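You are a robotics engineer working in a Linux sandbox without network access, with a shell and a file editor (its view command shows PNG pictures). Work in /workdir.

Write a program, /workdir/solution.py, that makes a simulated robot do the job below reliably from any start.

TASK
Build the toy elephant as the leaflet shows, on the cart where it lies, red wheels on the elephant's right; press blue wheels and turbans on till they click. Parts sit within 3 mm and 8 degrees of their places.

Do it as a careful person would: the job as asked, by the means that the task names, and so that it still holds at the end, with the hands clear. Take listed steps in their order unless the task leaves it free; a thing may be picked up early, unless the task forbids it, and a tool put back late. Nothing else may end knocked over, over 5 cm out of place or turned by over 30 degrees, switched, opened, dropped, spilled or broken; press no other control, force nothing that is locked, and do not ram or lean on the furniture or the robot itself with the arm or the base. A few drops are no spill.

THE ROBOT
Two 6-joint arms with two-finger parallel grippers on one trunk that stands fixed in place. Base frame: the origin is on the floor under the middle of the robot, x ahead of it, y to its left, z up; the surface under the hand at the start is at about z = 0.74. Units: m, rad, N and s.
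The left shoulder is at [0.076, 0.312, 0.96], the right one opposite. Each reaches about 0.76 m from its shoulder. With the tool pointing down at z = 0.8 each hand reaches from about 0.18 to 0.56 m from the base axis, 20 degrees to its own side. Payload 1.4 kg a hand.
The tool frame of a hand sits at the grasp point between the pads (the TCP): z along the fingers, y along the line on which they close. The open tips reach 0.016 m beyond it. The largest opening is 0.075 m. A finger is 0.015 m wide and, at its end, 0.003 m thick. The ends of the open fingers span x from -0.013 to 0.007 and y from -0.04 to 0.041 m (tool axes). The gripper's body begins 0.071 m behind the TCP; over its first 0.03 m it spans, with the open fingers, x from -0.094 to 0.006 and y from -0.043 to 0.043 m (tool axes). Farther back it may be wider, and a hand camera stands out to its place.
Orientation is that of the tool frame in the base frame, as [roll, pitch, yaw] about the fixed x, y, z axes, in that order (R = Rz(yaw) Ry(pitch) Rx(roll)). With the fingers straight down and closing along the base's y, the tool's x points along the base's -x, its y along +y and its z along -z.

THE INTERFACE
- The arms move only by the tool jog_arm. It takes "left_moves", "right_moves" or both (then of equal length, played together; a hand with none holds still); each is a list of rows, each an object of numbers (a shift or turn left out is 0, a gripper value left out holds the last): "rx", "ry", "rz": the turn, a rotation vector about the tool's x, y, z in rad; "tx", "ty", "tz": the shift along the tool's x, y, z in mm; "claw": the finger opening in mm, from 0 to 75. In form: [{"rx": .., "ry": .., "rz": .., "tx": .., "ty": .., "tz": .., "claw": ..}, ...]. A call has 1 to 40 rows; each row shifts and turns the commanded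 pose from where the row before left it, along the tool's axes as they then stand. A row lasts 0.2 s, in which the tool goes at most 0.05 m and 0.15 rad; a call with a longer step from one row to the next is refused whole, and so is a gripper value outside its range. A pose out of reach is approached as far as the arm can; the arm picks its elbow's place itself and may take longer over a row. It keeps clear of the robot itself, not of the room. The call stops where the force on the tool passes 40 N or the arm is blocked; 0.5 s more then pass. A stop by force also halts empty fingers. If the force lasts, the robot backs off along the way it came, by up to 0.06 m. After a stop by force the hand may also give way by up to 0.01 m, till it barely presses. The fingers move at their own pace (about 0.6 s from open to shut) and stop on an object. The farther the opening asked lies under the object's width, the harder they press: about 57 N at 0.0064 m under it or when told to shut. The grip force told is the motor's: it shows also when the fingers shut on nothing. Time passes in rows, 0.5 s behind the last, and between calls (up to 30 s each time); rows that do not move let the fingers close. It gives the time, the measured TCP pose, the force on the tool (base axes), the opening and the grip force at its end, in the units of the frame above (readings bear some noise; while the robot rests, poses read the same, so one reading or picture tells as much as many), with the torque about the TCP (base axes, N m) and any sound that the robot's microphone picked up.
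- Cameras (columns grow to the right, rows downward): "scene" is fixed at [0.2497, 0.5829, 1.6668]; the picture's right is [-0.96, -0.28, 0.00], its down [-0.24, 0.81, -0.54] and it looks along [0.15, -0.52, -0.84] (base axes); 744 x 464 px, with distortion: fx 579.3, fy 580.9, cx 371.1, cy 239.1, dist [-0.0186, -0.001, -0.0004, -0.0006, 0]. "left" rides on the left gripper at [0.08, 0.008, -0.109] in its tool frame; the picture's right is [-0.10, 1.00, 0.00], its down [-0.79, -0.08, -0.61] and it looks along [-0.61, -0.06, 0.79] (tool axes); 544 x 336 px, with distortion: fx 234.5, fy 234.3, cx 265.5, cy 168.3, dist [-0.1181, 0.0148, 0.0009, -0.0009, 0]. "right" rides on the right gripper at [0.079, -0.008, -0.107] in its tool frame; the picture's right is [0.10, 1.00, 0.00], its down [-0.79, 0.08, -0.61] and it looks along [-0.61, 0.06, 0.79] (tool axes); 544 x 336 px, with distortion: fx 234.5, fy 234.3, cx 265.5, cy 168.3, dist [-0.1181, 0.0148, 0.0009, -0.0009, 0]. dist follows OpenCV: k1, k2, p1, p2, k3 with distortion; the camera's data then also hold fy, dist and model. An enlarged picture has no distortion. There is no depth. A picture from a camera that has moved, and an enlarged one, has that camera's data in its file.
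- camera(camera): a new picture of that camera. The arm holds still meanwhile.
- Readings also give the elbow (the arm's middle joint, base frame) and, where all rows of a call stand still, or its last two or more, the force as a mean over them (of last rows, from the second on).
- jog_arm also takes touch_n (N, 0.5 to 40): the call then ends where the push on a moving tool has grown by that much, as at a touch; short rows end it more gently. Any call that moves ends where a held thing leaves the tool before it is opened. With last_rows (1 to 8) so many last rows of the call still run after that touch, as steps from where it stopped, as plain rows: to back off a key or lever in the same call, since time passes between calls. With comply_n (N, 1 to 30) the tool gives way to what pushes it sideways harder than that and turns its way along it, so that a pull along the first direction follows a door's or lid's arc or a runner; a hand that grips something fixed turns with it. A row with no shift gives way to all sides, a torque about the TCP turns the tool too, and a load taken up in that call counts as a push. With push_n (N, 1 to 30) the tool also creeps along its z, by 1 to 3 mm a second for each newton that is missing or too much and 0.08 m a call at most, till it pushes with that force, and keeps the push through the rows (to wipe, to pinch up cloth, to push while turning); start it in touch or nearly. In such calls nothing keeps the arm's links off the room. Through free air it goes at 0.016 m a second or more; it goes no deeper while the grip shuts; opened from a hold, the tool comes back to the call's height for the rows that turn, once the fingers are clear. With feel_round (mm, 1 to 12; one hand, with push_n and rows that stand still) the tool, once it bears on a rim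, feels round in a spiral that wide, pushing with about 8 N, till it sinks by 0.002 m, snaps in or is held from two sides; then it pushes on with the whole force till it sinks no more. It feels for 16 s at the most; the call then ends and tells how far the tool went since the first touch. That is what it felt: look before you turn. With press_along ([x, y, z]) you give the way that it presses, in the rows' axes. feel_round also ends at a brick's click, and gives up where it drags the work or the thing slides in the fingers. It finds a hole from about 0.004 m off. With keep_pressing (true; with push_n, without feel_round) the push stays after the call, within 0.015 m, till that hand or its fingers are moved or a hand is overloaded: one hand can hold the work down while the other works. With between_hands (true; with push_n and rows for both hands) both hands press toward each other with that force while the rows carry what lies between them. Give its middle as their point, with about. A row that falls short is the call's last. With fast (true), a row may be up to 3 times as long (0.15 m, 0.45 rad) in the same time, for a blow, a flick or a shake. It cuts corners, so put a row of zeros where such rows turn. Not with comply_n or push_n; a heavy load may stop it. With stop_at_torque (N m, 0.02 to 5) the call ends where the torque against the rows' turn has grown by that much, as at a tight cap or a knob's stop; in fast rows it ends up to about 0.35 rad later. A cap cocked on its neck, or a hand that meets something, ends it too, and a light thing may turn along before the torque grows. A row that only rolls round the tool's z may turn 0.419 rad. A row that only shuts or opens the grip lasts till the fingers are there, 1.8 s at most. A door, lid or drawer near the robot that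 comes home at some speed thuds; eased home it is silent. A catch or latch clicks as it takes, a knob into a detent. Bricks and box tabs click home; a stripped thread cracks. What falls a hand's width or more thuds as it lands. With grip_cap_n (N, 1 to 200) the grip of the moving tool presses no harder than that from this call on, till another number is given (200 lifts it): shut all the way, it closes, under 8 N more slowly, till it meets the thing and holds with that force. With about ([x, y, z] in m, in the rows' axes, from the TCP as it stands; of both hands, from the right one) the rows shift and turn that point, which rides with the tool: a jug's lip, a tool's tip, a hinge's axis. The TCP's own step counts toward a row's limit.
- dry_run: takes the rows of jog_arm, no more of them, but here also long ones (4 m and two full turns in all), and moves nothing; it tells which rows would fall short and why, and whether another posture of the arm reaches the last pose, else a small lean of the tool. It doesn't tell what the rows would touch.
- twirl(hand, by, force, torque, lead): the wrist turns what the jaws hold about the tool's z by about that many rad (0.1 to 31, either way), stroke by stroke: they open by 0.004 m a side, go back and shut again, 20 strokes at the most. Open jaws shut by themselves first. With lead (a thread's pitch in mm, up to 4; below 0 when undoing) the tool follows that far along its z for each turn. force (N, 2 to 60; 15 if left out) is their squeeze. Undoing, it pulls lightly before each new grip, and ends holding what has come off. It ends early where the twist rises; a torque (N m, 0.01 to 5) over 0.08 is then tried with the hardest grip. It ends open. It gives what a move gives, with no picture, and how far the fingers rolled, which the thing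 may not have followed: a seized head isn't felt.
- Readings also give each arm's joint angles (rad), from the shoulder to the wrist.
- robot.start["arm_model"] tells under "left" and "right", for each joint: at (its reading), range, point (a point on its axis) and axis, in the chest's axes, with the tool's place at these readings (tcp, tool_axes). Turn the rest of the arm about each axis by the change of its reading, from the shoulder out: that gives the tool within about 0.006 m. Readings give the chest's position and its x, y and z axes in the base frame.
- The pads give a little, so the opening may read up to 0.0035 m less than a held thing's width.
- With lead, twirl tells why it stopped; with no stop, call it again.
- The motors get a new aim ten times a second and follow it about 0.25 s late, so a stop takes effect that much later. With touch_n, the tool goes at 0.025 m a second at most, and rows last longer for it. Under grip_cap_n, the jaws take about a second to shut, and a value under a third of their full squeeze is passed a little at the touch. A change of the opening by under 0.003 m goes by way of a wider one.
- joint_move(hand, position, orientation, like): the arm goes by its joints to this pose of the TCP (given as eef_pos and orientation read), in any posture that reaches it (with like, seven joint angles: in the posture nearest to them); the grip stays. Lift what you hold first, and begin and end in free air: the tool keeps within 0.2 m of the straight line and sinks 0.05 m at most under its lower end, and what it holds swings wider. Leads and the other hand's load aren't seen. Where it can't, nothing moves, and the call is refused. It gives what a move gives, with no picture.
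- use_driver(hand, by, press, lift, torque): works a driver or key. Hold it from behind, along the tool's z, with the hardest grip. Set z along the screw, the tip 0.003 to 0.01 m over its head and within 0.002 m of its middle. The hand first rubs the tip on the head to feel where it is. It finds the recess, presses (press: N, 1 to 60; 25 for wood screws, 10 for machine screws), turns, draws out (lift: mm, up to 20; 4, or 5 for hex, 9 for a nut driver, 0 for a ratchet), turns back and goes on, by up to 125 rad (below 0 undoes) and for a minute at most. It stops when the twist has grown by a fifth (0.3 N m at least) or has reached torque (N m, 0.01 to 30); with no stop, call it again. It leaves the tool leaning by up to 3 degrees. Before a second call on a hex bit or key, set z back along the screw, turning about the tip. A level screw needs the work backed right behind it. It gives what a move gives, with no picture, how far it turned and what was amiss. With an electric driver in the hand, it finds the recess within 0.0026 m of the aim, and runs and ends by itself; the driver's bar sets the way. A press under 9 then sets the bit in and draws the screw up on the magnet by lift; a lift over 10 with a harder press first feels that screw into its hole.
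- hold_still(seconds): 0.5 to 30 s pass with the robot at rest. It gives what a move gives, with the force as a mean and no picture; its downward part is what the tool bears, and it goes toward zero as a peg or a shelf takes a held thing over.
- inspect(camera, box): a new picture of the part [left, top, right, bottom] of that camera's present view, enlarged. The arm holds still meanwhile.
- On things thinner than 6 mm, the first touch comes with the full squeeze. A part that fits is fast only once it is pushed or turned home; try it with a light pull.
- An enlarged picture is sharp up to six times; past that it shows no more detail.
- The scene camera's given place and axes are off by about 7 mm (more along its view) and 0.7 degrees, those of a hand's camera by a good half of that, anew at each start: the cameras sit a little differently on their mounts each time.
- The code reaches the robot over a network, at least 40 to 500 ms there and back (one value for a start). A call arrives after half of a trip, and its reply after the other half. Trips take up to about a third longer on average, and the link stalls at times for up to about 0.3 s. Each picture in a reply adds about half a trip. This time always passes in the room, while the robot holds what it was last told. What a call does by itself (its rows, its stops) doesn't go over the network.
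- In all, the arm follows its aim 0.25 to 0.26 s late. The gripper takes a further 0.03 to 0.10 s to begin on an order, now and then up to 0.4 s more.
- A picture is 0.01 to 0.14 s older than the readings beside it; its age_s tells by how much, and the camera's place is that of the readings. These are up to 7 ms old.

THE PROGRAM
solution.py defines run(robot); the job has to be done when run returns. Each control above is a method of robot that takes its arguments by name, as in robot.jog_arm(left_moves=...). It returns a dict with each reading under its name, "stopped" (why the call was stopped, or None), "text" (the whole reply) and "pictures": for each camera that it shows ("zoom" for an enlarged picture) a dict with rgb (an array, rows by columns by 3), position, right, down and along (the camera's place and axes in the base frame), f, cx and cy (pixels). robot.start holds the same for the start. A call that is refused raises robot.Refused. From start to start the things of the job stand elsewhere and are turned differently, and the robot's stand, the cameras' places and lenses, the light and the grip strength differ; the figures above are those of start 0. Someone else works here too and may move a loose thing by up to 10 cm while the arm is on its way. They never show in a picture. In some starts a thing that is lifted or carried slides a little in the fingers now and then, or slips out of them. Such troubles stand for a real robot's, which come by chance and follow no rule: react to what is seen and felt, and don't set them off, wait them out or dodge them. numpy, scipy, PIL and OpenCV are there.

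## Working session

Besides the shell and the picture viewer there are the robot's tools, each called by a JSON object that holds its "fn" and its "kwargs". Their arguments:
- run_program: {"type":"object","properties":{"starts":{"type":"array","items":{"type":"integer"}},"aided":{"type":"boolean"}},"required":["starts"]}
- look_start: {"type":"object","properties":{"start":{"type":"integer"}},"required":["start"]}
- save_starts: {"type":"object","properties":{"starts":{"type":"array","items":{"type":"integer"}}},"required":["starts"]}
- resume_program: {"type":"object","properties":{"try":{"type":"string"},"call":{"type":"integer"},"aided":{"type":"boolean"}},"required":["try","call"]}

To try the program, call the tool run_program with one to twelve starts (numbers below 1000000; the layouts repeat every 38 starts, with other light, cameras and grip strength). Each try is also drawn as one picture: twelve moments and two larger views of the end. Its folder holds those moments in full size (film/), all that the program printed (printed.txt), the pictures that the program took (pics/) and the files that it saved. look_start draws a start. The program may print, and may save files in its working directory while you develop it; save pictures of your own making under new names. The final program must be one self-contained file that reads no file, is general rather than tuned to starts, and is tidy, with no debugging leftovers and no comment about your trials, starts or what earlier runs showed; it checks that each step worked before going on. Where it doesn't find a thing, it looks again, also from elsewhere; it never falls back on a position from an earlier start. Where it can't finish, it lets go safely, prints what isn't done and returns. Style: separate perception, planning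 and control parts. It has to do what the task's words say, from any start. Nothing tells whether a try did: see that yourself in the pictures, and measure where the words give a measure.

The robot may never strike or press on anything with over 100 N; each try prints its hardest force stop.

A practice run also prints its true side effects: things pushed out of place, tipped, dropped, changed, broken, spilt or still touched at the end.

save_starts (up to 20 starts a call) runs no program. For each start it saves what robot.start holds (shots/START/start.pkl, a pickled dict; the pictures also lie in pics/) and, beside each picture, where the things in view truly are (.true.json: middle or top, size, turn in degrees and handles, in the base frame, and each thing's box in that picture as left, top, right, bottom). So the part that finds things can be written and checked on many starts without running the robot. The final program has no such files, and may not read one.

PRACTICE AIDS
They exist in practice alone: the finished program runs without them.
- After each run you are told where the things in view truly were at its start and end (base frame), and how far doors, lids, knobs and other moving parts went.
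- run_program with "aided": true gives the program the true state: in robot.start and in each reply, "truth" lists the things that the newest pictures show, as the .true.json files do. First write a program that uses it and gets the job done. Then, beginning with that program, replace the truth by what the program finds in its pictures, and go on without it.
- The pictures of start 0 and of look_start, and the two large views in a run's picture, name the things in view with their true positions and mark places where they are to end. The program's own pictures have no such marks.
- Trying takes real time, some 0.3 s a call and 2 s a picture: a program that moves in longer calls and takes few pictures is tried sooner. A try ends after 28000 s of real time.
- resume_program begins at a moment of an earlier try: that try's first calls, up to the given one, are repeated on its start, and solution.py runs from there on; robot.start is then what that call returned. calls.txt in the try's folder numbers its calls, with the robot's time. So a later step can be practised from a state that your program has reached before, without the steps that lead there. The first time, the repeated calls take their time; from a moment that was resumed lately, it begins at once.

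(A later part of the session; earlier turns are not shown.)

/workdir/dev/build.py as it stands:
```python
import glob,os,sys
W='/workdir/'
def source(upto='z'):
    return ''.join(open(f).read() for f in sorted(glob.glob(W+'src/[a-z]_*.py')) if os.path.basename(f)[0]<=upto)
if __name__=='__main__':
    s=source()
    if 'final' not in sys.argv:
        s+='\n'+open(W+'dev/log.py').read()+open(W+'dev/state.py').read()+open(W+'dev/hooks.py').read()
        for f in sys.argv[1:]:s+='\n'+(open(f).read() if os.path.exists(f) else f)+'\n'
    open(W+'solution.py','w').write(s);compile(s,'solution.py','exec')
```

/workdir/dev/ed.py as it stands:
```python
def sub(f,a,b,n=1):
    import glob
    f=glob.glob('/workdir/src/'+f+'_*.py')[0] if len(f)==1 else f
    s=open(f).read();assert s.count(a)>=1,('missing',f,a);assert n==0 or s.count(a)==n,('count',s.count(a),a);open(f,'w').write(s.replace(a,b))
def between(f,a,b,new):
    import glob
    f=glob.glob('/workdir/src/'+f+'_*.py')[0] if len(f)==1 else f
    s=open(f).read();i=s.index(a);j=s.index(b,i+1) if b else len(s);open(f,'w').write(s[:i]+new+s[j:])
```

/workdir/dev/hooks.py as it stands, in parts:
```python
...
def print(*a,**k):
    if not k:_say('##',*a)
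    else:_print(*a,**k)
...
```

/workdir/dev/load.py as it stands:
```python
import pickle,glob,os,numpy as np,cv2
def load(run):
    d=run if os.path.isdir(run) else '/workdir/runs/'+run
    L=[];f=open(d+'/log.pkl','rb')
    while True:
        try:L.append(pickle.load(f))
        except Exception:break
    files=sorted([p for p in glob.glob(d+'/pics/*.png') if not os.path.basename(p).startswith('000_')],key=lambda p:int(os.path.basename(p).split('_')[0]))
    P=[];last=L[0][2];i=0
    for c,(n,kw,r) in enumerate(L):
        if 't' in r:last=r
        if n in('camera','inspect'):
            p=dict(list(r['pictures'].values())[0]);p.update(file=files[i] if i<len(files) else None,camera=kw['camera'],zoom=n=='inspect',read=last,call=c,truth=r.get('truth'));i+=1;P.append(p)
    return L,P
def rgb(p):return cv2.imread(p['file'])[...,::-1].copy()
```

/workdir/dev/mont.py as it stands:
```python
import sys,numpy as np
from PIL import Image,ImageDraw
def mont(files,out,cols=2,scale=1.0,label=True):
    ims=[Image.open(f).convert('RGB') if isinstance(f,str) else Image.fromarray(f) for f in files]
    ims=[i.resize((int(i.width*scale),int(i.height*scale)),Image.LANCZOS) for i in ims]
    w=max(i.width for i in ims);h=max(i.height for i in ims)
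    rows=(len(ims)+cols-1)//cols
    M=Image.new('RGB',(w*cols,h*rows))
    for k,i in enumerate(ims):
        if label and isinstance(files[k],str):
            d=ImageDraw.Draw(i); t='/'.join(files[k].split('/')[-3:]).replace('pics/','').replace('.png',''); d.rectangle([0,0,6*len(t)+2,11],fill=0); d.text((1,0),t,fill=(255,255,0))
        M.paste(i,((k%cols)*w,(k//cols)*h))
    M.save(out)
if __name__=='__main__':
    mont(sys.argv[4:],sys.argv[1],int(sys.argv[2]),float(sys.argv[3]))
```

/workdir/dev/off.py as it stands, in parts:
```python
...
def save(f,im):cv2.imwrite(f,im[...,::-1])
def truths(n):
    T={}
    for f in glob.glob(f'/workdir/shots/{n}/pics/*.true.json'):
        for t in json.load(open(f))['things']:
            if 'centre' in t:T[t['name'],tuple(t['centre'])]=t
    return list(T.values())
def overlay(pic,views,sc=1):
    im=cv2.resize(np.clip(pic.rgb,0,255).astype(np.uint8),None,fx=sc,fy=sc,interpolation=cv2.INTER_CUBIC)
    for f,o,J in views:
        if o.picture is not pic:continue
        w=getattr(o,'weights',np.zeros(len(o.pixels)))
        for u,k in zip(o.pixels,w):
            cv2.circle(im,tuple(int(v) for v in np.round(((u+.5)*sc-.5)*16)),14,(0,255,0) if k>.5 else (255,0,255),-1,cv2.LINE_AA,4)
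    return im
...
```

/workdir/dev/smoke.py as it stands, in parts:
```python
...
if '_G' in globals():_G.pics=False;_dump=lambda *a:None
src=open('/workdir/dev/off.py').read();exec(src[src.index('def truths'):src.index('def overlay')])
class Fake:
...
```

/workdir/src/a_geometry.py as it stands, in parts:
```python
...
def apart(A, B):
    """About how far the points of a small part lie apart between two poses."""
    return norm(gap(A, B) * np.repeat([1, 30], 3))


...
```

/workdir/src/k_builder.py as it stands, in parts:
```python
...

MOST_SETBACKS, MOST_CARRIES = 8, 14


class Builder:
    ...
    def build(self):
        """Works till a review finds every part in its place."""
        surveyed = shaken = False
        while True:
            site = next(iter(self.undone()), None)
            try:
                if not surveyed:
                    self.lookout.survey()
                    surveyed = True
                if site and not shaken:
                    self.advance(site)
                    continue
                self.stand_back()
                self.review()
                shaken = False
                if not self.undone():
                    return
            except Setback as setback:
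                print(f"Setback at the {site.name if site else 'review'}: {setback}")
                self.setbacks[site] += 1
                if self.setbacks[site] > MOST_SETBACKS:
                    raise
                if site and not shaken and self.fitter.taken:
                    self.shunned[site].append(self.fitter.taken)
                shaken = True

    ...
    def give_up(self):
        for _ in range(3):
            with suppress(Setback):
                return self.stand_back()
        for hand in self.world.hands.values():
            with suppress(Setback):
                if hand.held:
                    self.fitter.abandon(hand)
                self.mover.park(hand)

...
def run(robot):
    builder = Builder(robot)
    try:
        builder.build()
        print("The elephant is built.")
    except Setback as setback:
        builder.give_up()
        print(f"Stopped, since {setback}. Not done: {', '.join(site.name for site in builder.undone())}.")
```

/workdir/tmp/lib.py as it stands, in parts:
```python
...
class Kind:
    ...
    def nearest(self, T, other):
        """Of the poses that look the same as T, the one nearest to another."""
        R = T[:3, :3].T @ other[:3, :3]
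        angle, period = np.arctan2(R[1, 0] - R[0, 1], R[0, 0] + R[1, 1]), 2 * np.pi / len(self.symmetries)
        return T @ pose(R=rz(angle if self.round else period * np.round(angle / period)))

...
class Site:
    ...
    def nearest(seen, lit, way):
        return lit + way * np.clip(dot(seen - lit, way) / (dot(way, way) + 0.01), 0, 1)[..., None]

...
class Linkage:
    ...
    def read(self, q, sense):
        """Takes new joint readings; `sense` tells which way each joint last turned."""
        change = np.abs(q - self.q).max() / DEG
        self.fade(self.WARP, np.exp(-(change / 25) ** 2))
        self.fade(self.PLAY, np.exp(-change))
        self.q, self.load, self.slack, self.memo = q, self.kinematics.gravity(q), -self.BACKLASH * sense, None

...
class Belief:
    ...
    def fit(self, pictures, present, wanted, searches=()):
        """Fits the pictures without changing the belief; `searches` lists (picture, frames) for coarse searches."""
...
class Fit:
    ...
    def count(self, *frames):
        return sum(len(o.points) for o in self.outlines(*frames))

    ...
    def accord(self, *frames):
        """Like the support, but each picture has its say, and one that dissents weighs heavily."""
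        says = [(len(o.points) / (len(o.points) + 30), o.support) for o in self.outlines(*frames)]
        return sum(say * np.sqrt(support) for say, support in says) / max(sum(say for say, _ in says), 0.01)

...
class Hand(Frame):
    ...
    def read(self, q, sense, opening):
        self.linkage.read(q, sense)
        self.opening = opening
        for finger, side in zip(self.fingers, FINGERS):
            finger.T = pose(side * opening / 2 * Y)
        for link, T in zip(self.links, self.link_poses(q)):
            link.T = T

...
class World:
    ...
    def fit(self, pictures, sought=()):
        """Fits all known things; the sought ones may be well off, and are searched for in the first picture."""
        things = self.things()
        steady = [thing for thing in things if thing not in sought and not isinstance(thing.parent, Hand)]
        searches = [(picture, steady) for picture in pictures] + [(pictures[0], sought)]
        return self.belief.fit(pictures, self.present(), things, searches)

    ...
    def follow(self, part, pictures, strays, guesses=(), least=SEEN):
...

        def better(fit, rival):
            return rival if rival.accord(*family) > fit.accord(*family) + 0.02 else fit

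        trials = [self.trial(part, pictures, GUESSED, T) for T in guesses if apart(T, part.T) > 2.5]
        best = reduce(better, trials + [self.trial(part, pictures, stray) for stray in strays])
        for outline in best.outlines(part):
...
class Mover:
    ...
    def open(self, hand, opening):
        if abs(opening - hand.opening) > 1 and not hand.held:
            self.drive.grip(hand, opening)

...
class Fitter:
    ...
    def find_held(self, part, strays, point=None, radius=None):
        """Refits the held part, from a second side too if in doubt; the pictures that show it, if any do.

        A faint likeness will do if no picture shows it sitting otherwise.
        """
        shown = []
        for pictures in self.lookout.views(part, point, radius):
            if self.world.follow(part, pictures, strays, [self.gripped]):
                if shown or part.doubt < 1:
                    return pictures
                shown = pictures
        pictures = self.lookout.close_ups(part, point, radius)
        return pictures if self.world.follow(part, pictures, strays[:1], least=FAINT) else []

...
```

```bash
cd /workdir && cat > tmp/e.py <<'EOF'
from ed import *
sub('f','''        def better(fit, rival):
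            return rival if rival.accord(*family) > fit.accord(*family) + 0.02 else fit
''','''        def better(fit, rival):
            """A rival gains nothing by merely hiding edges that are faint."""
            shown = min(1, rival.count(*family) / max(fit.count(*family), 1))
            return rival if rival.accord(*family) * np.sqrt(shown) > fit.accord(*family) + 0.02 else fit
''')
sub('j','''        """Refits the held part, from a second side too if in doubt; the pictures that show it, if any do.

        A faint likeness will do if no picture shows it sitting otherwise.
        """
        shown = []
''','''        """Refits the held part, from a second side too if in doubt; the pictures that show it, if any do.

        A faint likeness will do if no picture shows it sitting otherwise.
        """
        before, shown = part.T, []
''')
sub('j','''                if shown or part.doubt < 1:
''','''                if shown or (part.doubt < 1 and apart(part.kind.nearest(before, part.T), part.T) < 3):
''')
EOF
PYTHONPATH=dev python tmp/e.py; cat src/i_lookout.py; grep -n "def apart" -A4 src/a_geometry.py
```

```text
# ======================================================================
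# Control: getting about, and looking
# ======================================================================

class Mover:
    """Takes a hand along planned paths, and the other one out of its way."""

    def __init__(self, world, planner, drive):
        self.world, self.planner, self.drive = world, planner, drive

    def go(self, hand, T, opening=None):
        """Goes to a pose and an opening; was there a way?"""
        drive, opening = self.drive, hand.opening if opening is None else opening
        route = self.planner.route(hand, T, opening)
        if route is None:
            return False
        if route.leaving.any():
            drive.slide(hand, hand.pose, shifted(hand.pose, route.leaving))
        self.open(hand, route.opening)
        drive.run(hand, route.path)
        self.open(hand, opening)
        if route.arriving.any():
            drive.settle(hand, shifted(T, -route.arriving), 2)
            drive.slide(hand, shifted(T, -route.arriving), T)
        return True

    def open(self, hand, opening):
        if abs(opening - hand.opening) > 1 and not hand.held:
            self.drive.grip(hand, opening)

    def park(self, hand):
        rest = self.planner.rest_pose(hand)
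        return not hand.engaged and (norm(gap(rest, hand.pose)[:3]) < 20 or self.go(hand, rest))

    def make_room(self, hand, tools):
        if self.planner.nears_other(hand, tools, 75, 50):
            self.park(self.world.other(hand))

    def travel(self, hand, T, opening=None):
        if not self.go(hand, T, opening) and not (self.park(self.world.other(hand)) and self.go(hand, T, opening)):
            raise Setback("no clear path")


class Lookout:
    """Chooses and takes the pictures."""

    def __init__(self, world, planner, mover):
        self.world, self.planner, self.mover = world, planner, mover

    def close_ups(self, part, point=None, radius=None):
        """Enlarged pictures of a part from the cameras that see it, the best view first."""
        world = self.world
        point, radius = part.centre if point is None else point, radius or part.kind.radius + 18
        shares = {camera: world.in_sight(camera, part) for camera in world.cameras}
        cameras = sorted(shares, key=lambda camera: -shares[camera] / np.sqrt(norm(camera.pose[:3, 3] - point)))
        return [picture for camera in cameras if shares[camera] > 0.2 and (picture := camera.zoom(point, radius))]

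    def view(self, hand, point, elevation, distance, **wishes):
        """Takes a hand to where its camera sees a point; did it get there?"""
        T = self.planner.viewpoint(hand, point, elevation, distance, **wishes)
        return T is not None and self.mover.go(hand, T)

    def survey(self):
        """Finds the cart, the errors of the cameras and arms, and the parts."""
        world = self.world
        found = world.find_bench(world.scene.first)
        for hand in world.hands.values():
            self.mover.drive.run(hand, paced(hand, hand.joints(np.array([hand.pose, self.planner.rest_pose(hand)]))))
        if not found and not world.find_bench(world.scene.shoot()):
            raise Setback("the cart isn't to be seen")
        world.observe([world.scene.shoot(), world.scene.zoom(world.cart.centre, 110)])
        picture = world.scene.shoot()
        self.spot(picture, usual=True)
        placed = world.align([world.leaflet], picture)
        for hand in world.hands.values():
            for aside, distance in ((60, 400), (180, 330)):
                if self.view(hand, world.cart.centre + SIDE[hand.name] * aside * Y, 65, distance, bulk=WIDE):
                    picture = hand.camera.shoot()
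                    world.observe([picture])
                    self.spot(picture, usual=True)
                    placed = placed or world.align([world.leaflet], picture)
            world.align(hand.fingers, hand.camera.zoom(hand.pose[:3, 3], 25 + hand.opening / 3))
            self.mover.park(hand)

    def spot(self, picture, usual):
        """Looks in one picture for all the missing parts."""
        absent = set()
        for part in self.world.missing():
            if part.kind not in absent and not self.world.find(part, picture, part.kind.rests[:1 if usual else None]):
                absent.add(part.kind)

    def views(self, part, point=None, radius=None):
        """Yields pictures of a part: from where the cameras are, and then from one place after another."""
        world = self.world
        yield self.close_ups(part, point, radius)
        hands = [hand for hand in world.hands.values() if not (hand.held or hand.engaged)]
        for skip, hand in product(range(2), sorted(hands, key=lambda hand: norm(hand.kinematics.base - part.centre))):
            if world.other(hand) in hands:
                self.mover.park(world.other(hand))
            if self.view(hand, part.centre, 45, 200 + part.kind.radius, skip=skip, bulk=part.kind.radius):
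                yield self.close_ups(part, point, radius) + [hand.camera.shoot()]

    def recall(self, part):
        """Looks for a missing part in its rack."""
        for T in self.world.free_racks(part.kind):
            part.put(T, ON_TABLE, self.world.bench)
            part.known = True
            part.known = any(self.world.follow(part, pictures, (SLIGHTLY, DISPLACED)) for pictures in islice(self.views(part), 2))
            if part.known:
                return

    def glimpses(self):
        """Yields wide pictures of the table from one place after another."""
        world = self.world
        yield world.scene.shoot()
        for hand in world.hands.values():
            for x, y in product((-110, 130), (60, 260)):
                self.mover.park(world.other(hand))
                if self.view(hand, apply(world.bench.pose, (x, SIDE[hand.name] * y, 20)), 70, 330, bulk=WIDE):
                    picture = hand.camera.shoot()
                    world.observe([picture])
                    yield picture

    def confirm(self, part):
        """Counts a part that was just found as missing again, unless a closer look bears it out."""
        closer = islice(self.views(part), 1, 3)
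        part.known = any(self.world.follow(part, pictures, (SLIGHTLY, DISPLACED), least=SURE) for pictures in closer)

    def hunt(self):
        """Looks with all cameras at once for the missing parts, which may lie on or against something."""
        world = self.world
        for holder in world.holders:
            point = apply(holder.pose, holder.points.mean(0) * (X + Y))
            for hand in world.hands.values() if world.missing() else ():
                self.view(hand, point + 40 * Z, 50, 300, across=Y, bulk=WIDE)
            for part in world.missing():
                any(world.find_anyhow(part, spot) for spot in islice(world.sightings(part.kind, point), 2))

    def search(self):
        """Looks for the missing parts in their racks, then on the table, and then anywhere."""
        world = self.world
        for hand in world.hands.values():
            self.mover.park(hand)
        for part in world.missing():
            self.recall(part)
        glimpses = self.glimpses()
        while (missing := world.missing()) and (picture := next(glimpses, None)):
            self.spot(picture, usual=False)
            for part in missing:
                if part.known:
                    self.confirm(part)
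        self.hunt()

    def refresh(self):
        """Makes sure that the spare parts still lie where they did, and finds those that don't."""
        world = self.world
        fit = world.fit([world.scene.shoot()])
        for part in world.spares():
            if fit.best_support(part) < SEEN and world.in_sight(world.scene, part) > 0.7:
                part.known = world.follow(part, self.close_ups(part), (ON_TABLE, 25 * ON_TABLE, DISPLACED))
        if world.missing():
            self.search()
85:def apart(A, B):
86-    """About how far the points of a small part lie apart between two poses."""
87-    return norm(gap(A, B) * np.repeat([1, 30], 3))
88-
89-
```

```bash
cd /workdir && cat > tmp/e.py <<'EOF'
from ed import *
sub('k','''MOST_SETBACKS, MOST_CARRIES = 8, 14
''','''MOST_SETBACKS, MOST_CARRIES = 8, 14
TROUBLE = (Setback, ArithmeticError, LookupError, ValueError)
''')
sub('k','except Setback as setback:','except TROUBLE as setback:',0)
sub('k','suppress(Setback)','suppress(TROUBLE)',0)
EOF
PYTHONPATH=dev python tmp/e.py; python - <<'EOF'
import glob,json,numpy as np
src=open('/workdir/dev/off.py').read();exec(src[src.index('def truths'):src.index('def overlay')])
for n in range(20):
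    tr=truths(n);e=[t for t in tr if 'ears' in t['name']][0]['centre'];C=np.array([e[0]*1e3-100,e[1]*1e3+187])
    print(n,C.round(),' '.join(f"{t['name'].split()[-1][:3]}{tuple(int(v) for v in np.array(t['centre'][:2])*1e3-C)}".replace(' ','') for t in tr if t['name'].split()[-1] in('elephant','saddle','seat','parasol')))
EOF
```

```text
0 [433.  80.] ele(125,290) sad(53,120) sea(-66,344) par(61,-97)
1 [483. 130.] ele(106,270) sad(-165,293) sea(-190,203) par(133,-310)
2 [433.  80.] ele(82,114) sad(83,183) sea(44,282) par(-132,-340)
3 [433.  80.] ele(146,227) sad(-112,73) sea(-195,48) par(-170,-421)
4 [533. 130.] ele(94,176) sad(173,245) sea(-60,326) par(-55,-268)
5 [433.  30.] ele(95,236) sad(-198,386) sea(-103,335) par(144,-316)
6 [433.  80.] ele(102,312) sad(60,170) sea(166,160) par(50,-313)
7 [483. -20.] ele(180,241) sad(-141,88) sea(-162,307) par(-141,-292)
8 [383. 130.] ele(154,264) sad(-11,321) sea(112,87) par(-57,-99)
9 [383.  80.] ele(128,228) sad(131,78) sea(-193,270) par(109,-352)
10 [383. 180.] ele(106,164) sad(-89,310) sea(136,262) par(178,-124)
11 [433.  80.] ele(154,281) sad(32,268) sea(-169,87) par(-89,-264)
12 [433.  30.] ele(112,231) sad(90,81) sea(-193,67) par(47,-88)
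13 [483.  80.] ele(90,162) sad(133,339) sea(-135,332) par(-52,-196)
14 [533.  80.] ele(100,318) sad(-204,67) sea(-191,238) par(88,-337)
15 [433. 180.] ele(119,197) sad(133,345) sea(-189,265) par(-167,-297)
16 [383. 130.] ele(127,318) sad(-83,322) sea(139,86) par(-81,-303)
17 [533.  80.] ele(123,229) sad(94,96) sea(-111,79) par(228,-262)
18 [433. -20.] ele(209,244) sad(-189,318) sea(-88,93) par(-141,-220)
19 [433.  80.] ele(145,158) sad(-201,257) sea(63,134) par(78,-366)
```

```bash
cd /workdir && python dev/build.py && (timeout 550 python dev/smoke.py 3 2>&1 | tail -3 & timeout 550 python dev/smoke.py 9 0.01 2>&1 | tail -8; wait)
```

```text
[1004] ## The elephant is built.
132s
[26] ## Setback at the front axle: fake stop
[124] ## Setback at the rear axle: fake stop
[540] ## Setback at the rear rider: fake stop
[777] ## Setback at the parasol: fake stop
[1045] ## The elephant is built.
144s
```

{"fn": "run_program", "kwargs": {"starts": [266,267,268,269,270,272,273,274,242,243,245,246]}}

```text
start 266: the program ran to its end; ended at 1462 s after 818 calls; force stops 0; side effects: none; picture: runs/039_start266/film.png
truly, at the start (base frame, m): red wheel with axle middle [0.318, 0.28, 0.768], turned -69.0 degrees; red wheel with axle middle [0.398, 0.28, 0.768], turned -69.0 degrees; wooden elephant middle [0.558, 0.37, 0.791], turned 152.0 degrees; elephant ears middle [0.533, -0.107, 0.77], turned -90.0 degrees; red saddle middle [0.486, 0.2, 0.76], turned -45.0 degrees; yellow seat middle [0.367, 0.424, 0.751], turned 17.0 degrees; toy parasol middle [0.494, -0.017, 0.776], turned -89.0 degrees; blue rider middle [0.598, -0.087, 0.764], turned 144.0 degrees; green guard middle [0.268, -0.143, 0.762], turned 41.0 degrees; blue rider middle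 [0.376, 0.009, 0.764], turned -62.0 degrees; green guard middle [0.259, -0.209, 0.762], turned -109.0 degrees; blue wheel middle [0.318, -0.07, 0.768], turned 180.0 degrees; blue wheel middle [0.398, -0.07, 0.768], turned 180.0 degrees; orange turban middle [0.599, -0.033, 0.748], turned 129.0 degrees; orange turban middle [0.309, 0.019, 0.748], turned -41.0 degrees; pine toy cart middle [0.433, 0.08, 0.776], turned 180.0 degrees
truly, at the end (base frame, m): red wheel with axle middle [0.512, 0.079, 0.767], turned 0.0 degrees; red wheel with axle middle [0.352, 0.079, 0.767], turned 0.0 degrees; wooden elephant middle [0.41, 0.08, 0.839], turned 180.0 degrees; elephant ears middle [0.382, 0.08, 0.866], turned -90.0 degrees; red saddle middle [0.436, 0.08, 0.862], turned 0.0 degrees; yellow seat middle [0.436, 0.08, 0.893], turned 0.0 degrees; toy parasol middle [0.436, 0.08, 0.943], turned -12.0 degrees; blue rider middle [0.458, 0.081, 0.916], turned 157.0 degrees; green guard middle [0.319, 0.08, 0.805], turned 85.0 degrees; blue rider middle [0.413, 0.079, 0.916], turned -16.0 degrees; green guard middle [0.546, 0.079, 0.805], turned -79.0 degrees; blue wheel middle [0.352, 0.041, 0.767], turned 2.0 degrees; blue wheel middle [0.512, 0.041, 0.767], turned 179.0 degrees; orange turban middle [0.458, 0.081, 0.942], turned 160.0 degrees; orange turban middle [0.413, 0.079, 0.942], turned 123.0 degrees; pine toy cart middle [0.432, 0.08, 0.776], turned 180.0 degrees
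[818] ## The elephant is built.

start 267: the program ran to its end; ended at 1460 s after 805 calls; force stops 0; side effects: none; picture: runs/039_start267/film.png
truly, at the start (base frame, m): red wheel with axle middle [0.368, 0.33, 0.768], turned -69.0 degrees; red wheel with axle middle [0.448, 0.33, 0.768], turned -69.0 degrees; wooden elephant middle [0.589, 0.4, 0.791], turned -37.0 degrees; elephant ears middle [0.583, -0.057, 0.77], turned -90.0 degrees; red saddle middle [0.318, 0.423, 0.76], turned 153.0 degrees; yellow seat middle [0.293, 0.333, 0.751], turned 140.0 degrees; toy parasol middle [0.616, -0.18, 0.776], turned 106.0 degrees; blue rider middle [0.364, 0.012, 0.764], turned -28.0 degrees; green guard middle [0.282, -0.195, 0.762], turned -131.0 degrees; blue rider middle [0.678, 0.088, 0.764], turned -47.0 degrees; green guard middle [0.505, -0.142, 0.762], turned -95.0 degrees; blue wheel middle [0.368, -0.02, 0.768], turned -180.0 degrees; blue wheel middle [0.448, -0.02, 0.768], turned -180.0 degrees; orange turban middle [0.472, -0.092, 0.748], turned 94.0 degrees; orange turban middle [0.459, -0.175, 0.748], turned -64.0 degrees; gilt spire middle [0.323, -0.43, 0.76], turned -90.0 degrees
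truly, at the end (base frame, m): red wheel with axle middle [0.562, 0.129, 0.767], turned 0.0 degrees; red wheel with axle middle [0.402, 0.129, 0.767], turned 0.0 degrees; wooden elephant middle [0.46, 0.13, 0.839], turned 180.0 degrees; elephant ears middle [0.432, 0.13, 0.866], turned -91.0 degrees; red saddle middle [0.485, 0.13, 0.862], turned 180.0 degrees; yellow seat middle [0.485, 0.13, 0.893], turned 180.0 degrees; toy parasol middle [0.486, 0.13, 0.943], turned 154.0 degrees; blue rider middle [0.508, 0.129, 0.916], turned -73.0 degrees; green guard middle [0.595, 0.13, 0.805], turned -84.0 degrees; blue rider middle [0.463, 0.13, 0.916], turned 133.0 degrees; green guard middle [0.369, 0.13, 0.805], turned -52.0 degrees; blue wheel middle [0.402, 0.091, 0.767], turned 178.0 degrees; blue wheel middle [0.562, 0.091, 0.767], turned 0.0 degrees; orange turban middle [0.463, 0.13, 0.942], turned -110.0 degrees; pine toy cart middle [0.482, 0.13, 0.776], turned -180.0 degrees; toy elephant cart leaflet middle [0.813, 0.185, 0.873], turned -87.0 degrees
[805] ## The elephant is built.

start 268: the program ran to its end; ended at 1332 s after 814 calls; force stops 0; side effects: none; picture: runs/039_start268/film.png
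truly, at the start (base frame, m): red wheel with axle middle [0.318, 0.28, 0.768], turned -69.0 degrees; red wheel with axle middle [0.398, 0.28, 0.768], turned -69.0 degrees; wooden elephant middle [0.515, 0.194, 0.791], turned 9.0 degrees; elephant ears middle [0.533, -0.107, 0.77], turned -90.0 degrees; red saddle middle [0.516, 0.263, 0.76], turned -164.0 degrees; yellow seat middle [0.477, 0.362, 0.751], turned 8.0 degrees; toy parasol middle [0.301, -0.26, 0.776], turned -78.0 degrees; blue rider middle [0.608, -0.122, 0.764], turned -34.0 degrees; green guard middle [0.702, -0.174, 0.762], turned -12.0 degrees; blue rider middle [0.46, -0.066, 0.764], turned 164.0 degrees; green guard middle [0.455, -0.279, 0.762], turned 107.0 degrees; blue wheel middle [0.318, -0.07, 0.768], turned 180.0 degrees; blue wheel middle [0.398, -0.07, 0.768], turned 180.0 degrees; orange turban middle [0.423, -0.216, 0.748], turned -55.0 degrees; orange turban middle [0.628, -0.225, 0.748], turned 72.0 degrees; pine toy cart middle [0.433, 0.08, 0.776], turned 180.0 degrees
truly, at the end (base frame, m): red wheel with axle middle [0.512, 0.078, 0.767], turned 0.0 degrees; red wheel with axle middle [0.352, 0.078, 0.767], turned 1.0 degrees; wooden elephant middle [0.411, 0.079, 0.839], turned 180.0 degrees; elephant ears middle [0.382, 0.08, 0.866], turned -90.0 degrees; red saddle middle [0.436, 0.079, 0.862], turned -180.0 degrees; yellow seat middle [0.436, 0.08, 0.893], turned 1.0 degrees; toy parasol middle [0.436, 0.08, 0.943], turned -168.0 degrees; blue rider middle [0.459, 0.081, 0.916], turned -5.0 degrees; green guard middle [0.319, 0.08, 0.805], turned 14.0 degrees; blue rider middle [0.413, 0.08, 0.916], turned 137.0 degrees; green guard middle [0.545, 0.08, 0.805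], turned -177.0 degrees; blue wheel middle [0.512, 0.04, 0.767], turned 179.0 degrees; blue wheel middle [0.353, 0.04, 0.767], turned -180.0 degrees; orange turban middle [0.413, 0.08, 0.942], turned -113.0 degrees; orange turban middle [0.459, 0.081, 0.942], turned 147.0 degrees; pine toy cart middle [0.432, 0.08, 0.776], turned -180.0 degrees
[814] ## The elephant is built.

start 269: the program ran to its end; ended at 1349 s after 788 calls; force stops 0; side effects: none; picture: runs/039_start269/film.png
truly, at the start (base frame, m): red wheel with axle middle [0.318, 0.28, 0.768], turned -69.0 degrees; red wheel with axle middle [0.398, 0.28, 0.768], turned -69.0 degrees; wooden elephant middle [0.579, 0.307, 0.791], turned 36.0 degrees; elephant ears middle [0.533, -0.107, 0.77], turned -90.0 degrees; red saddle middle [0.321, 0.153, 0.76], turned 172.0 degrees; yellow seat middle [0.238, 0.128, 0.751], turned -126.0 degrees; toy parasol middle [0.263, -0.341, 0.776], turned 24.0 degrees; blue rider middle [0.339, -0.239, 0.764], turned -98.0 degrees; green guard middle [0.598, -0.015, 0.762], turned -172.0 degrees; blue rider middle [0.261, -0.059, 0.764], turned 69.0 degrees; green guard middle [0.446, -0.234, 0.762], turned 52.0 degrees; blue wheel middle [0.318, -0.07, 0.768], turned 180.0 degrees; blue wheel middle [0.398, -0.07, 0.768], turned 180.0 degrees; orange turban middle [0.275, -0.206, 0.748], turned 147.0 degrees; orange turban middle [0.471, -0.282, 0.748], turned -34.0 degrees; pine toy cart middle [0.433, 0.08, 0.776], turned 180.0 degrees
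truly, at the end (base frame, m): red wheel with axle middle [0.513, 0.078, 0.767], turned 0.0 degrees; red wheel with axle middle [0.353, 0.079, 0.767], turned 0.0 degrees; wooden elephant middle [0.412, 0.08, 0.839], turned -180.0 degrees; elephant ears middle [0.383, 0.079, 0.866], turned -90.0 degrees; red saddle middle [0.437, 0.079, 0.862], turned 180.0 degrees; yellow seat middle [0.437, 0.08, 0.893], turned 0.0 degrees; toy parasol middle [0.437, 0.08, 0.943], turned -2.0 degrees; blue rider middle [0.414, 0.08, 0.916], turned 25.0 degrees; green guard middle [0.321, 0.08, 0.805], turned -142.0 degrees; blue rider middle [0.46, 0.08, 0.916], turned 111.0 degrees; green guard middle [0.546, 0.08, 0.805], turned 168.0 degrees; blue wheel middle [0.353, 0.041, 0.767], turned 180.0 degrees; blue wheel middle [0.513, 0.04, 0.767], turned 0.0 degrees; orange turban middle [0.46, 0.08, 0.942], turned -153.0 degrees; orange turban middle [0.414, 0.08, 0.942], turned -3.0 degrees; gilt spire middle [0.273, -0.48, 0.76], turned -90.0 degrees
[788] ## The elephant is built.

start 270: the program ran to its end; ended at 1487 s after 859 calls; force stops 0; side effects: none; picture: runs/039_start270/film.png
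truly, at the start (base frame, m): red wheel with axle middle [0.418, 0.33, 0.768], turned -69.0 degrees; red wheel with axle middle [0.498, 0.33, 0.768], turned -69.0 degrees; wooden elephant middle [0.627, 0.306, 0.791], turned -98.0 degrees; elephant ears middle [0.633, -0.057, 0.77], turned -90.0 degrees; red saddle middle [0.706, 0.375, 0.76], turned 94.0 degrees; yellow seat middle [0.473, 0.456, 0.751], turned 163.0 degrees; toy parasol middle [0.478, -0.138, 0.776], turned -104.0 degrees; blue rider middle [0.652, 0.028, 0.764], turned -98.0 degrees; green guard middle [0.341, 0.02, 0.762], turned -161.0 degrees; blue rider middle [0.35, -0.21, 0.764], turned -150.0 degrees; green guard middle [0.524, 0.029, 0.762], turned 73.0 degrees; blue wheel middle [0.418, -0.02, 0.768], turned 180.0 degrees; blue wheel middle [0.498, -0.02, 0.768], turned 180.0 degrees; orange turban middle [0.423, 0.185, 0.748], turned -142.0 degrees; orange turban middle [0.347, 0.106, 0.748], turned 5.0 degrees; pine toy cart middle [0.533, 0.13, 0.776], turned 180.0 degrees
truly, at the end (base frame, m): red wheel with axle middle [0.452, 0.129, 0.767], turned 0.0 degrees; red wheel with axle middle [0.612, 0.128, 0.767], turned 0.0 degrees; wooden elephant middle [0.511, 0.13, 0.839], turned 180.0 degrees; elephant ears middle [0.483, 0.131, 0.866], turned -91.0 degrees; red saddle middle [0.537, 0.13, 0.862], turned 0.0 degrees; yellow seat middle [0.537, 0.13, 0.893], turned 179.0 degrees; toy parasol middle [0.537, 0.13, 0.943], turned 150.0 degrees; blue rider middle [0.56, 0.129, 0.916], turned -85.0 degrees; green guard middle [0.646, 0.129, 0.805], turned 107.0 degrees; blue rider middle [0.515, 0.13, 0.916], turned -136.0 degrees; green guard middle [0.42, 0.13, 0.805],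 turned -1.0 degrees; blue wheel middle [0.452, 0.091, 0.767], turned 180.0 degrees; blue wheel middle [0.612, 0.09, 0.767], turned 0.0 degrees; orange turban middle [0.56, 0.129, 0.942], turned -113.0 degrees; orange turban middle [0.515, 0.13, 0.942], turned -42.0 degrees; pine toy cart middle [0.532, 0.13, 0.776], turned 180.0 degrees
[234] ## Setback at the rear blue wheel: the wheel isn't where it was
[251] ## Setback at the rear blue wheel: the wheel isn't where it was
[859] ## The elephant is built.

start 272: the program ran to its end; ended at 1153 s after 760 calls; force stops 0; side effects: none; picture: runs/039_start272/film.png
truly, at the start (base frame, m): red wheel with axle middle [0.318, 0.28, 0.768], turned -69.0 degrees; red wheel with axle middle [0.398, 0.28, 0.768], turned -69.0 degrees; wooden elephant middle [0.535, 0.392, 0.791], turned -144.0 degrees; elephant ears middle [0.533, -0.107, 0.77], turned -90.0 degrees; red saddle middle [0.493, 0.25, 0.76], turned -99.0 degrees; yellow seat middle [0.599, 0.24, 0.751], turned 151.0 degrees; toy parasol middle [0.483, -0.233, 0.776], turned -96.0 degrees; blue rider middle [0.342, -0.176, 0.764], turned -49.0 degrees; green guard middle [0.473, -0.141, 0.762], turned 59.0 degrees; blue rider middle [0.636, 0.103, 0.764], turned 159.0 degrees; green guard middle [0.379, -0.277, 0.762], turned 124.0 degrees; blue wheel middle [0.318, -0.07, 0.768], turned -180.0 degrees; blue wheel middle [0.398, -0.07, 0.768], turned -180.0 degrees; orange turban middle [0.614, -0.117, 0.748], turned 115.0 degrees; orange turban middle [0.468, -0.063, 0.748], turned 170.0 degrees; gilt spire middle [0.273, -0.48, 0.76], turned -90.0 degrees
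truly, at the end (base frame, m): red wheel with axle middle [0.353, 0.079, 0.767], turned 1.0 degrees; red wheel with axle middle [0.512, 0.079, 0.767], turned 0.0 degrees; wooden elephant middle [0.411, 0.08, 0.839], turned -180.0 degrees; elephant ears middle [0.383, 0.08, 0.866], turned -90.0 degrees; red saddle middle [0.437, 0.081, 0.862], turned 0.0 degrees; yellow seat middle [0.436, 0.08, 0.893], turned 178.0 degrees; toy parasol middle [0.436, 0.081, 0.943], turned -30.0 degrees; blue rider middle [0.459, 0.08, 0.916], turned -4.0 degrees; green guard middle [0.546, 0.08, 0.805], turned 30.0 degrees; blue rider middle [0.415, 0.081, 0.916], turned -171.0 degrees; green guard middle [0.32, 0.08, 0.805], turned -173.0 degrees; blue wheel middle [0.353, 0.041, 0.767], turned 1.0 degrees; blue wheel middle [0.512, 0.041, 0.767], turned 0.0 degrees; orange turban middle [0.415, 0.081, 0.942], turned 145.0 degrees; orange turban middle [0.459, 0.08, 0.942], turned -163.0 degrees; gilt spire middle [0.273, -0.48, 0.76], turned -90.0 degrees
[760] ## The elephant is built.

start 273: the program ran to its end; ended at 1461 s after 806 calls; force stops 0; side effects: none; picture: runs/039_start273/film.png
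truly, at the start (base frame, m): red wheel with axle middle [0.368, 0.18, 0.768], turned -69.0 degrees; red wheel with axle middle [0.448, 0.18, 0.768], turned -69.0 degrees; wooden elephant middle [0.663, 0.221, 0.791], turned 6.0 degrees; elephant ears middle [0.583, -0.207, 0.77], turned -90.0 degrees; red saddle middle [0.342, 0.068, 0.76], turned -123.0 degrees; yellow seat middle [0.321, 0.287, 0.751], turned 16.0 degrees; toy parasol middle [0.342, -0.312, 0.776], turned 20.0 degrees; blue rider middle [0.29, -0.078, 0.764], turned -37.0 degrees; green guard middle [0.537, -0.153, 0.762], turned 175.0 degrees; blue rider middle [0.506, -0.275, 0.764], turned -139.0 degrees; green guard middle [0.533, -0.215, 0.762], turned 159.0 degrees; blue wheel middle [0.368, -0.17, 0.768], turned 180.0 degrees; blue wheel middle [0.448, -0.17, 0.768], turned 180.0 degrees; orange turban middle [0.56, -0.09, 0.748], turned 121.0 degrees; orange turban middle [0.342, -0.388, 0.748], turned 2.0 degrees; pine toy cart middle [0.483, -0.02, 0.776], turned 180.0 degrees
truly, at the end (base frame, m): red wheel with axle middle [0.562, -0.022, 0.767], turned 0.0 degrees; red wheel with axle middle [0.402, -0.021, 0.767], turned 0.0 degrees; wooden elephant middle [0.46, -0.02, 0.839], turned 180.0 degrees; elephant ears middle [0.432, -0.02, 0.866], turned -91.0 degrees; red saddle middle [0.486, -0.02, 0.862], turned 179.0 degrees; yellow seat middle [0.486, -0.02, 0.893], turned 0.0 degrees; toy parasol middle [0.486, -0.02, 0.943], turned 179.0 degrees; blue rider middle [0.509, -0.02, 0.916], turned -69.0 degrees; green guard middle [0.595, -0.02, 0.805], turned -101.0 degrees; blue rider middle [0.464, -0.021, 0.916], turned -112.0 degrees; green guard middle [0.369, -0.02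, 0.805], turned -172.0 degrees; blue wheel middle [0.402, -0.059, 0.767], turned 2.0 degrees; blue wheel middle [0.562, -0.06, 0.767], turned 177.0 degrees; orange turban middle [0.509, -0.02, 0.942], turned 61.0 degrees; orange turban middle [0.464, -0.021, 0.942], turned 140.0 degrees; gilt spire middle [0.323, -0.58, 0.76], turned -90.0 degrees
[561] ## Setback at the rear turban: the turban isn't where it was
[806] ## The elephant is built.

start 274: the program ran to its end; ended at 1442 s after 788 calls; force stops 0; side effects: none; picture: runs/039_start274/film.png
truly, at the start (base frame, m): red wheel with axle middle [0.268, 0.33, 0.768], turned -69.0 degrees; red wheel with axle middle [0.348, 0.33, 0.768], turned -69.0 degrees; wooden elephant middle [0.537, 0.394, 0.791], turned -79.0 degrees; elephant ears middle [0.483, -0.057, 0.77], turned -90.0 degrees; red saddle middle [0.372, 0.451, 0.76], turned 53.0 degrees; yellow seat middle [0.494, 0.218, 0.751], turned 178.0 degrees; toy parasol middle [0.326, 0.032, 0.776], turned 65.0 degrees; blue rider middle [0.198, 0.055, 0.764], turned 149.0 degrees; green guard middle [0.185, 0.171, 0.762], turned 124.0 degrees; blue rider middle [0.404, -0.222, 0.764], turned 168.0 degrees; green guard middle [0.297, -0.121, 0.762], turned 29.0 degrees; blue wheel middle [0.268, -0.02, 0.768], turned -180.0 degrees; blue wheel middle [0.348, -0.02, 0.768], turned -180.0 degrees; orange turban middle [0.556, -0.065, 0.748], turned 50.0 degrees; orange turban middle [0.274, -0.197, 0.748], turned 35.0 degrees; pine toy cart middle [0.383, 0.13, 0.776], turned -180.0 degrees
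truly, at the end (base frame, m): red wheel with axle middle [0.463, 0.129, 0.767], turned 0.0 degrees; red wheel with axle middle [0.303, 0.129, 0.767], turned 180.0 degrees; wooden elephant middle [0.362, 0.13, 0.839], turned 180.0 degrees; elephant ears middle [0.334, 0.13, 0.866], turned -90.0 degrees; red saddle middle [0.388, 0.13, 0.862], turned 0.0 degrees; yellow seat middle [0.388, 0.13, 0.893], turned 0.0 degrees; toy parasol middle [0.388, 0.13, 0.943], turned 153.0 degrees; blue rider middle [0.366, 0.13, 0.916], turned -61.0 degrees; green guard middle [0.27, 0.13, 0.805], turned -27.0 degrees; blue rider middle [0.41, 0.131, 0.916], turned -167.0 degrees; green guard middle [0.496, 0.129, 0.805], turned 60.0 degrees; blue wheel middle [0.303, 0.091, 0.767], turned 0.0 degrees; orange turban middle [0.41, 0.131, 0.942], turned 34.0 degrees; orange turban middle [0.366, 0.13, 0.942], turned 139.0 degrees; gilt spire middle [0.223, -0.43, 0.76], turned -90.0 degrees; green altar block middle [0.233, -0.57, 0.753], turned -86.0 degrees
[788] ## The elephant is built.

start 242: the program ran to its end; ended at 1348 s after 884 calls; force stops 0; side effects: none; picture: runs/039_start242/film.png
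truly, at the start (base frame, m): red wheel with axle middle [0.418, 0.28, 0.768], turned -69.0 degrees; red wheel with axle middle [0.498, 0.28, 0.768], turned -69.0 degrees; wooden elephant middle [0.633, 0.398, 0.791], turned 147.0 degrees; elephant ears middle [0.633, -0.107, 0.77], turned -90.0 degrees; red saddle middle [0.329, 0.147, 0.76], turned -90.0 degrees; yellow seat middle [0.342, 0.318, 0.751], turned -109.0 degrees; toy parasol middle [0.621, -0.257, 0.775], turned -160.0 degrees; blue rider middle [0.396, 0.173, 0.764], turned -152.0 degrees; green guard middle [0.345, 0.0, 0.762], turned -143.0 degrees; blue rider middle [0.357, -0.138, 0.764], turned 132.0 degrees; green guard middle [0.593, 0.019, 0.762], turned 160.0 degrees; blue wheel middle [0.418, -0.07, 0.768], turned 180.0 degrees; blue wheel middle [0.498, -0.07, 0.768], turned 180.0 degrees; orange turban middle [0.509, -0.149, 0.748], turned -116.0 degrees; orange turban middle [0.367, -0.278, 0.748], turned -50.0 degrees; red roof tier middle [0.448, -0.355, 0.748], turned -94.0 degrees
truly, at the end (base frame, m): red wheel with axle middle [0.452, 0.079, 0.767], turned 0.0 degrees; red wheel with axle middle [0.612, 0.079, 0.767], turned 0.0 degrees; wooden elephant middle [0.51, 0.08, 0.839], turned 180.0 degrees; elephant ears middle [0.482, 0.08, 0.866], turned -90.0 degrees; red saddle middle [0.536, 0.08, 0.862], turned -1.0 degrees; yellow seat middle [0.536, 0.08, 0.893], turned 179.0 degrees; toy parasol middle [0.536, 0.08, 0.943], turned 170.0 degrees; blue rider middle [0.559, 0.079, 0.916], turned -122.0 degrees; green guard middle [0.645, 0.079, 0.805], turned -160.0 degrees; blue rider middle [0.514, 0.08, 0.916], turned -138.0 degrees; green guard middle [0.419, 0.081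, 0.805], turned 130.0 degrees; blue wheel middle [0.612, 0.041, 0.767], turned 0.0 degrees; blue wheel middle [0.452, 0.041, 0.767], turned 174.0 degrees; orange turban middle [0.514, 0.08, 0.942], turned -58.0 degrees; orange turban middle [0.559, 0.079, 0.942], turned -20.0 degrees; gilt spire middle [0.373, -0.48, 0.76], turned -90.0 degrees
[347] ## Setback at the ears: stopped in row 1 (right hand): the held thing left the tool; the commanded pose is now the measured one
[884] ## The elephant is built.

start 243: the program ran to its end; ended at 1365 s after 858 calls; force stops 0; side effects: none; picture: runs/039_start243/film.png
truly, at the start (base frame, m): red wheel with axle middle [0.318, 0.38, 0.768], turned -69.0 degrees; red wheel with axle middle [0.398, 0.38, 0.768], turned -69.0 degrees; wooden elephant middle [0.552, 0.377, 0.791], turned -107.0 degrees; elephant ears middle [0.533, -0.007, 0.77], turned -90.0 degrees; red saddle middle [0.566, 0.525, 0.76], turned -19.0 degrees; yellow seat middle [0.244, 0.445, 0.751], turned 80.0 degrees; toy parasol middle [0.266, -0.117, 0.776], turned 37.0 degrees; blue rider middle [0.631, -0.095, 0.764], turned -106.0 degrees; green guard middle [0.474, 0.04, 0.762], turned 63.0 degrees; blue rider middle [0.344, 0.114, 0.764], turned 138.0 degrees; green guard middle [0.388, -0.119, 0.762], turned -44.0 degrees; blue wheel middle [0.318, 0.03, 0.768], turned 180.0 degrees; blue wheel middle [0.398, 0.03, 0.768], turned 180.0 degrees; orange turban middle [0.456, -0.022, 0.748], turned -16.0 degrees; orange turban middle [0.366, -0.068, 0.748], turned -14.0 degrees; gilt spire middle [0.273, -0.38, 0.76], turned -90.0 degrees
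truly, at the end (base frame, m): red wheel with axle middle [0.512, 0.178, 0.767], turned 0.0 degrees; red wheel with axle middle [0.352, 0.179, 0.767], turned 180.0 degrees; wooden elephant middle [0.411, 0.179, 0.839], turned 180.0 degrees; elephant ears middle [0.382, 0.179, 0.866], turned -90.0 degrees; red saddle middle [0.437, 0.179, 0.862], turned 0.0 degrees; yellow seat middle [0.437, 0.179, 0.893], turned 0.0 degrees; toy parasol middle [0.437, 0.179, 0.943], turned -179.0 degrees; blue rider middle [0.46, 0.179, 0.916], turned -30.0 degrees; green guard middle [0.546, 0.179, 0.805], turned 34.0 degrees; blue rider middle [0.415, 0.179, 0.916], turned -26.0 degrees; green guard middle [0.32, 0.18, 0.805], turned 18.0 degrees; blue wheel middle [0.352, 0.141, 0.767], turned 180.0 degrees; blue wheel middle [0.512, 0.14, 0.767], turned -1.0 degrees; orange turban middle [0.46, 0.179, 0.942], turned 45.0 degrees; orange turban middle [0.415, 0.179, 0.942], turned 120.0 degrees; green altar block middle [0.283, -0.52, 0.753], turned -86.0 degrees
[858] ## The elephant is built.

start 245: the program ran to its end; ended at 3396 s after 1687 calls; force stops 0; side effects: none; picture: runs/039_start245/film.png
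truly, at the start (base frame, m): red wheel with axle middle [0.418, 0.28, 0.768], turned -69.0 degrees; red wheel with axle middle [0.498, 0.28, 0.768], turned -69.0 degrees; wooden elephant middle [0.656, 0.309, 0.791], turned -92.0 degrees; elephant ears middle [0.633, -0.107, 0.77], turned -90.0 degrees; red saddle middle [0.627, 0.176, 0.76], turned 79.0 degrees; yellow seat middle [0.422, 0.159, 0.751], turned -10.0 degrees; toy parasol middle [0.761, -0.182, 0.776], turned 108.0 degrees; blue rider middle [0.369, -0.019, 0.764], turned 171.0 degrees; green guard middle [0.503, 0.17, 0.762], turned -144.0 degrees; blue rider middle [0.577, -0.096, 0.764], turned 85.0 degrees; green guard middle [0.423, -0.138, 0.762], turned 153.0 degrees; blue wheel middle [0.418, -0.07, 0.768], turned 180.0 degrees; blue wheel middle [0.498, -0.07, 0.768], turned 180.0 degrees; orange turban middle [0.41, -0.234, 0.748], turned 153.0 degrees; orange turban middle [0.423, 0.017, 0.748], turned -108.0 degrees; jar middle [0.463, 0.555, 0.756], turned -90.0 degrees
truly, at the end (base frame, m): red wheel with axle middle [0.452, 0.078, 0.767], turned 0.0 degrees; red wheel with axle middle [0.612, 0.079, 0.767], turned 0.0 degrees; wooden elephant middle [0.511, 0.08, 0.839], turned 179.0 degrees; elephant ears middle [0.482, 0.081, 0.866], turned -91.0 degrees; red saddle middle [0.536, 0.079, 0.862], turned 179.0 degrees; yellow seat middle [0.536, 0.079, 0.893], turned -1.0 degrees; toy parasol middle [0.536, 0.079, 0.943], turned 53.0 degrees; blue rider middle [0.559, 0.079, 0.916], turned 98.0 degrees; green guard middle [0.419, 0.08, 0.805], turned -53.0 degrees; blue rider middle [0.513, 0.079, 0.916], turned 80.0 degrees; green guard middle [0.646, 0.079, 0.805], turned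 143.0 degrees; blue wheel middle [0.452, 0.04, 0.767], turned 180.0 degrees; blue wheel middle [0.612, 0.041, 0.767], turned 0.0 degrees; orange turban middle [0.513, 0.079, 0.942], turned 136.0 degrees; orange turban middle [0.559, 0.079, 0.942], turned -154.0 degrees; pine toy cart middle [0.532, 0.08, 0.776], turned 180.0 degrees
[428] ## Setback at the saddle: the saddle isn't where it was
[796] ## Setback at the parasol: it doesn't sit in its place
[878] ## Setback at the parasol: it doesn't sit in its place
[960] ## Setback at the parasol: it doesn't sit in its place
[1032] ## Setback at the parasol: it doesn't sit in its place
[1687] ## The elephant is built.

start 246: the program ran to its end; ended at 1446 s after 880 calls; force stops 0; side effects: none; picture: runs/039_start246/film.png
truly, at the start (base frame, m): red wheel with axle middle [0.318, 0.18, 0.768], turned -69.0 degrees; red wheel with axle middle [0.398, 0.18, 0.768], turned -69.0 degrees; wooden elephant middle [0.642, 0.224, 0.791], turned -29.0 degrees; elephant ears middle [0.533, -0.207, 0.77], turned -90.0 degrees; red saddle middle [0.244, 0.298, 0.76], turned 105.0 degrees; yellow seat middle [0.345, 0.073, 0.751], turned -8.0 degrees; toy parasol middle [0.292, -0.24, 0.776], turned -123.0 degrees; blue rider middle [0.227, -0.085, 0.764], turned 48.0 degrees; green guard middle [0.268, -0.072, 0.762], turned 84.0 degrees; blue rider middle [0.343, -0.392, 0.764], turned 113.0 degrees; green guard middle [0.466, -0.387, 0.762], turned 74.0 degrees; blue wheel middle [0.318, -0.17, 0.768], turned 180.0 degrees; blue wheel middle [0.398, -0.17, 0.768], turned 180.0 degrees; orange turban middle [0.356, -0.102, 0.748], turned 103.0 degrees; orange turban middle [0.697, -0.335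, 0.748], turned -156.0 degrees; pine toy cart middle [0.433, -0.02, 0.776], turned 180.0 degrees
truly, at the end (base frame, m): red wheel with axle middle [0.513, -0.022, 0.767], turned -1.0 degrees; red wheel with axle middle [0.353, -0.021, 0.767], turned 0.0 degrees; wooden elephant middle [0.411, -0.02, 0.839], turned 179.0 degrees; elephant ears middle [0.383, -0.02, 0.866], turned -91.0 degrees; red saddle middle [0.436, -0.021, 0.862], turned 179.0 degrees; yellow seat middle [0.436, -0.021, 0.893], turned -1.0 degrees; toy parasol middle [0.437, -0.021, 0.943], turned -154.0 degrees; blue rider middle [0.414, -0.021, 0.916], turned -119.0 degrees; green guard middle [0.32, -0.02, 0.805], turned 131.0 degrees; green guard middle [0.546, -0.021, 0.805], turned -105.0 degrees; blue wheel middle [0.513, -0.06, 0.767], turned 178.0 degrees; blue wheel middle [0.353, -0.059, 0.767], turned 180.0 degrees; orange turban middle [0.414, -0.021, 0.942], turned -157.0 degrees; pine toy cart middle [0.433, -0.021, 0.776], turned 180.0 degrees; red parcel middle [0.323, 0.565, 0.757], turned -93.0 degrees; jar middle [0.363, 0.455, 0.756], turned -90.0 degrees
[448] ## Setback at the seat: the seat isn't where it was
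[880] ## The elephant is built.
```

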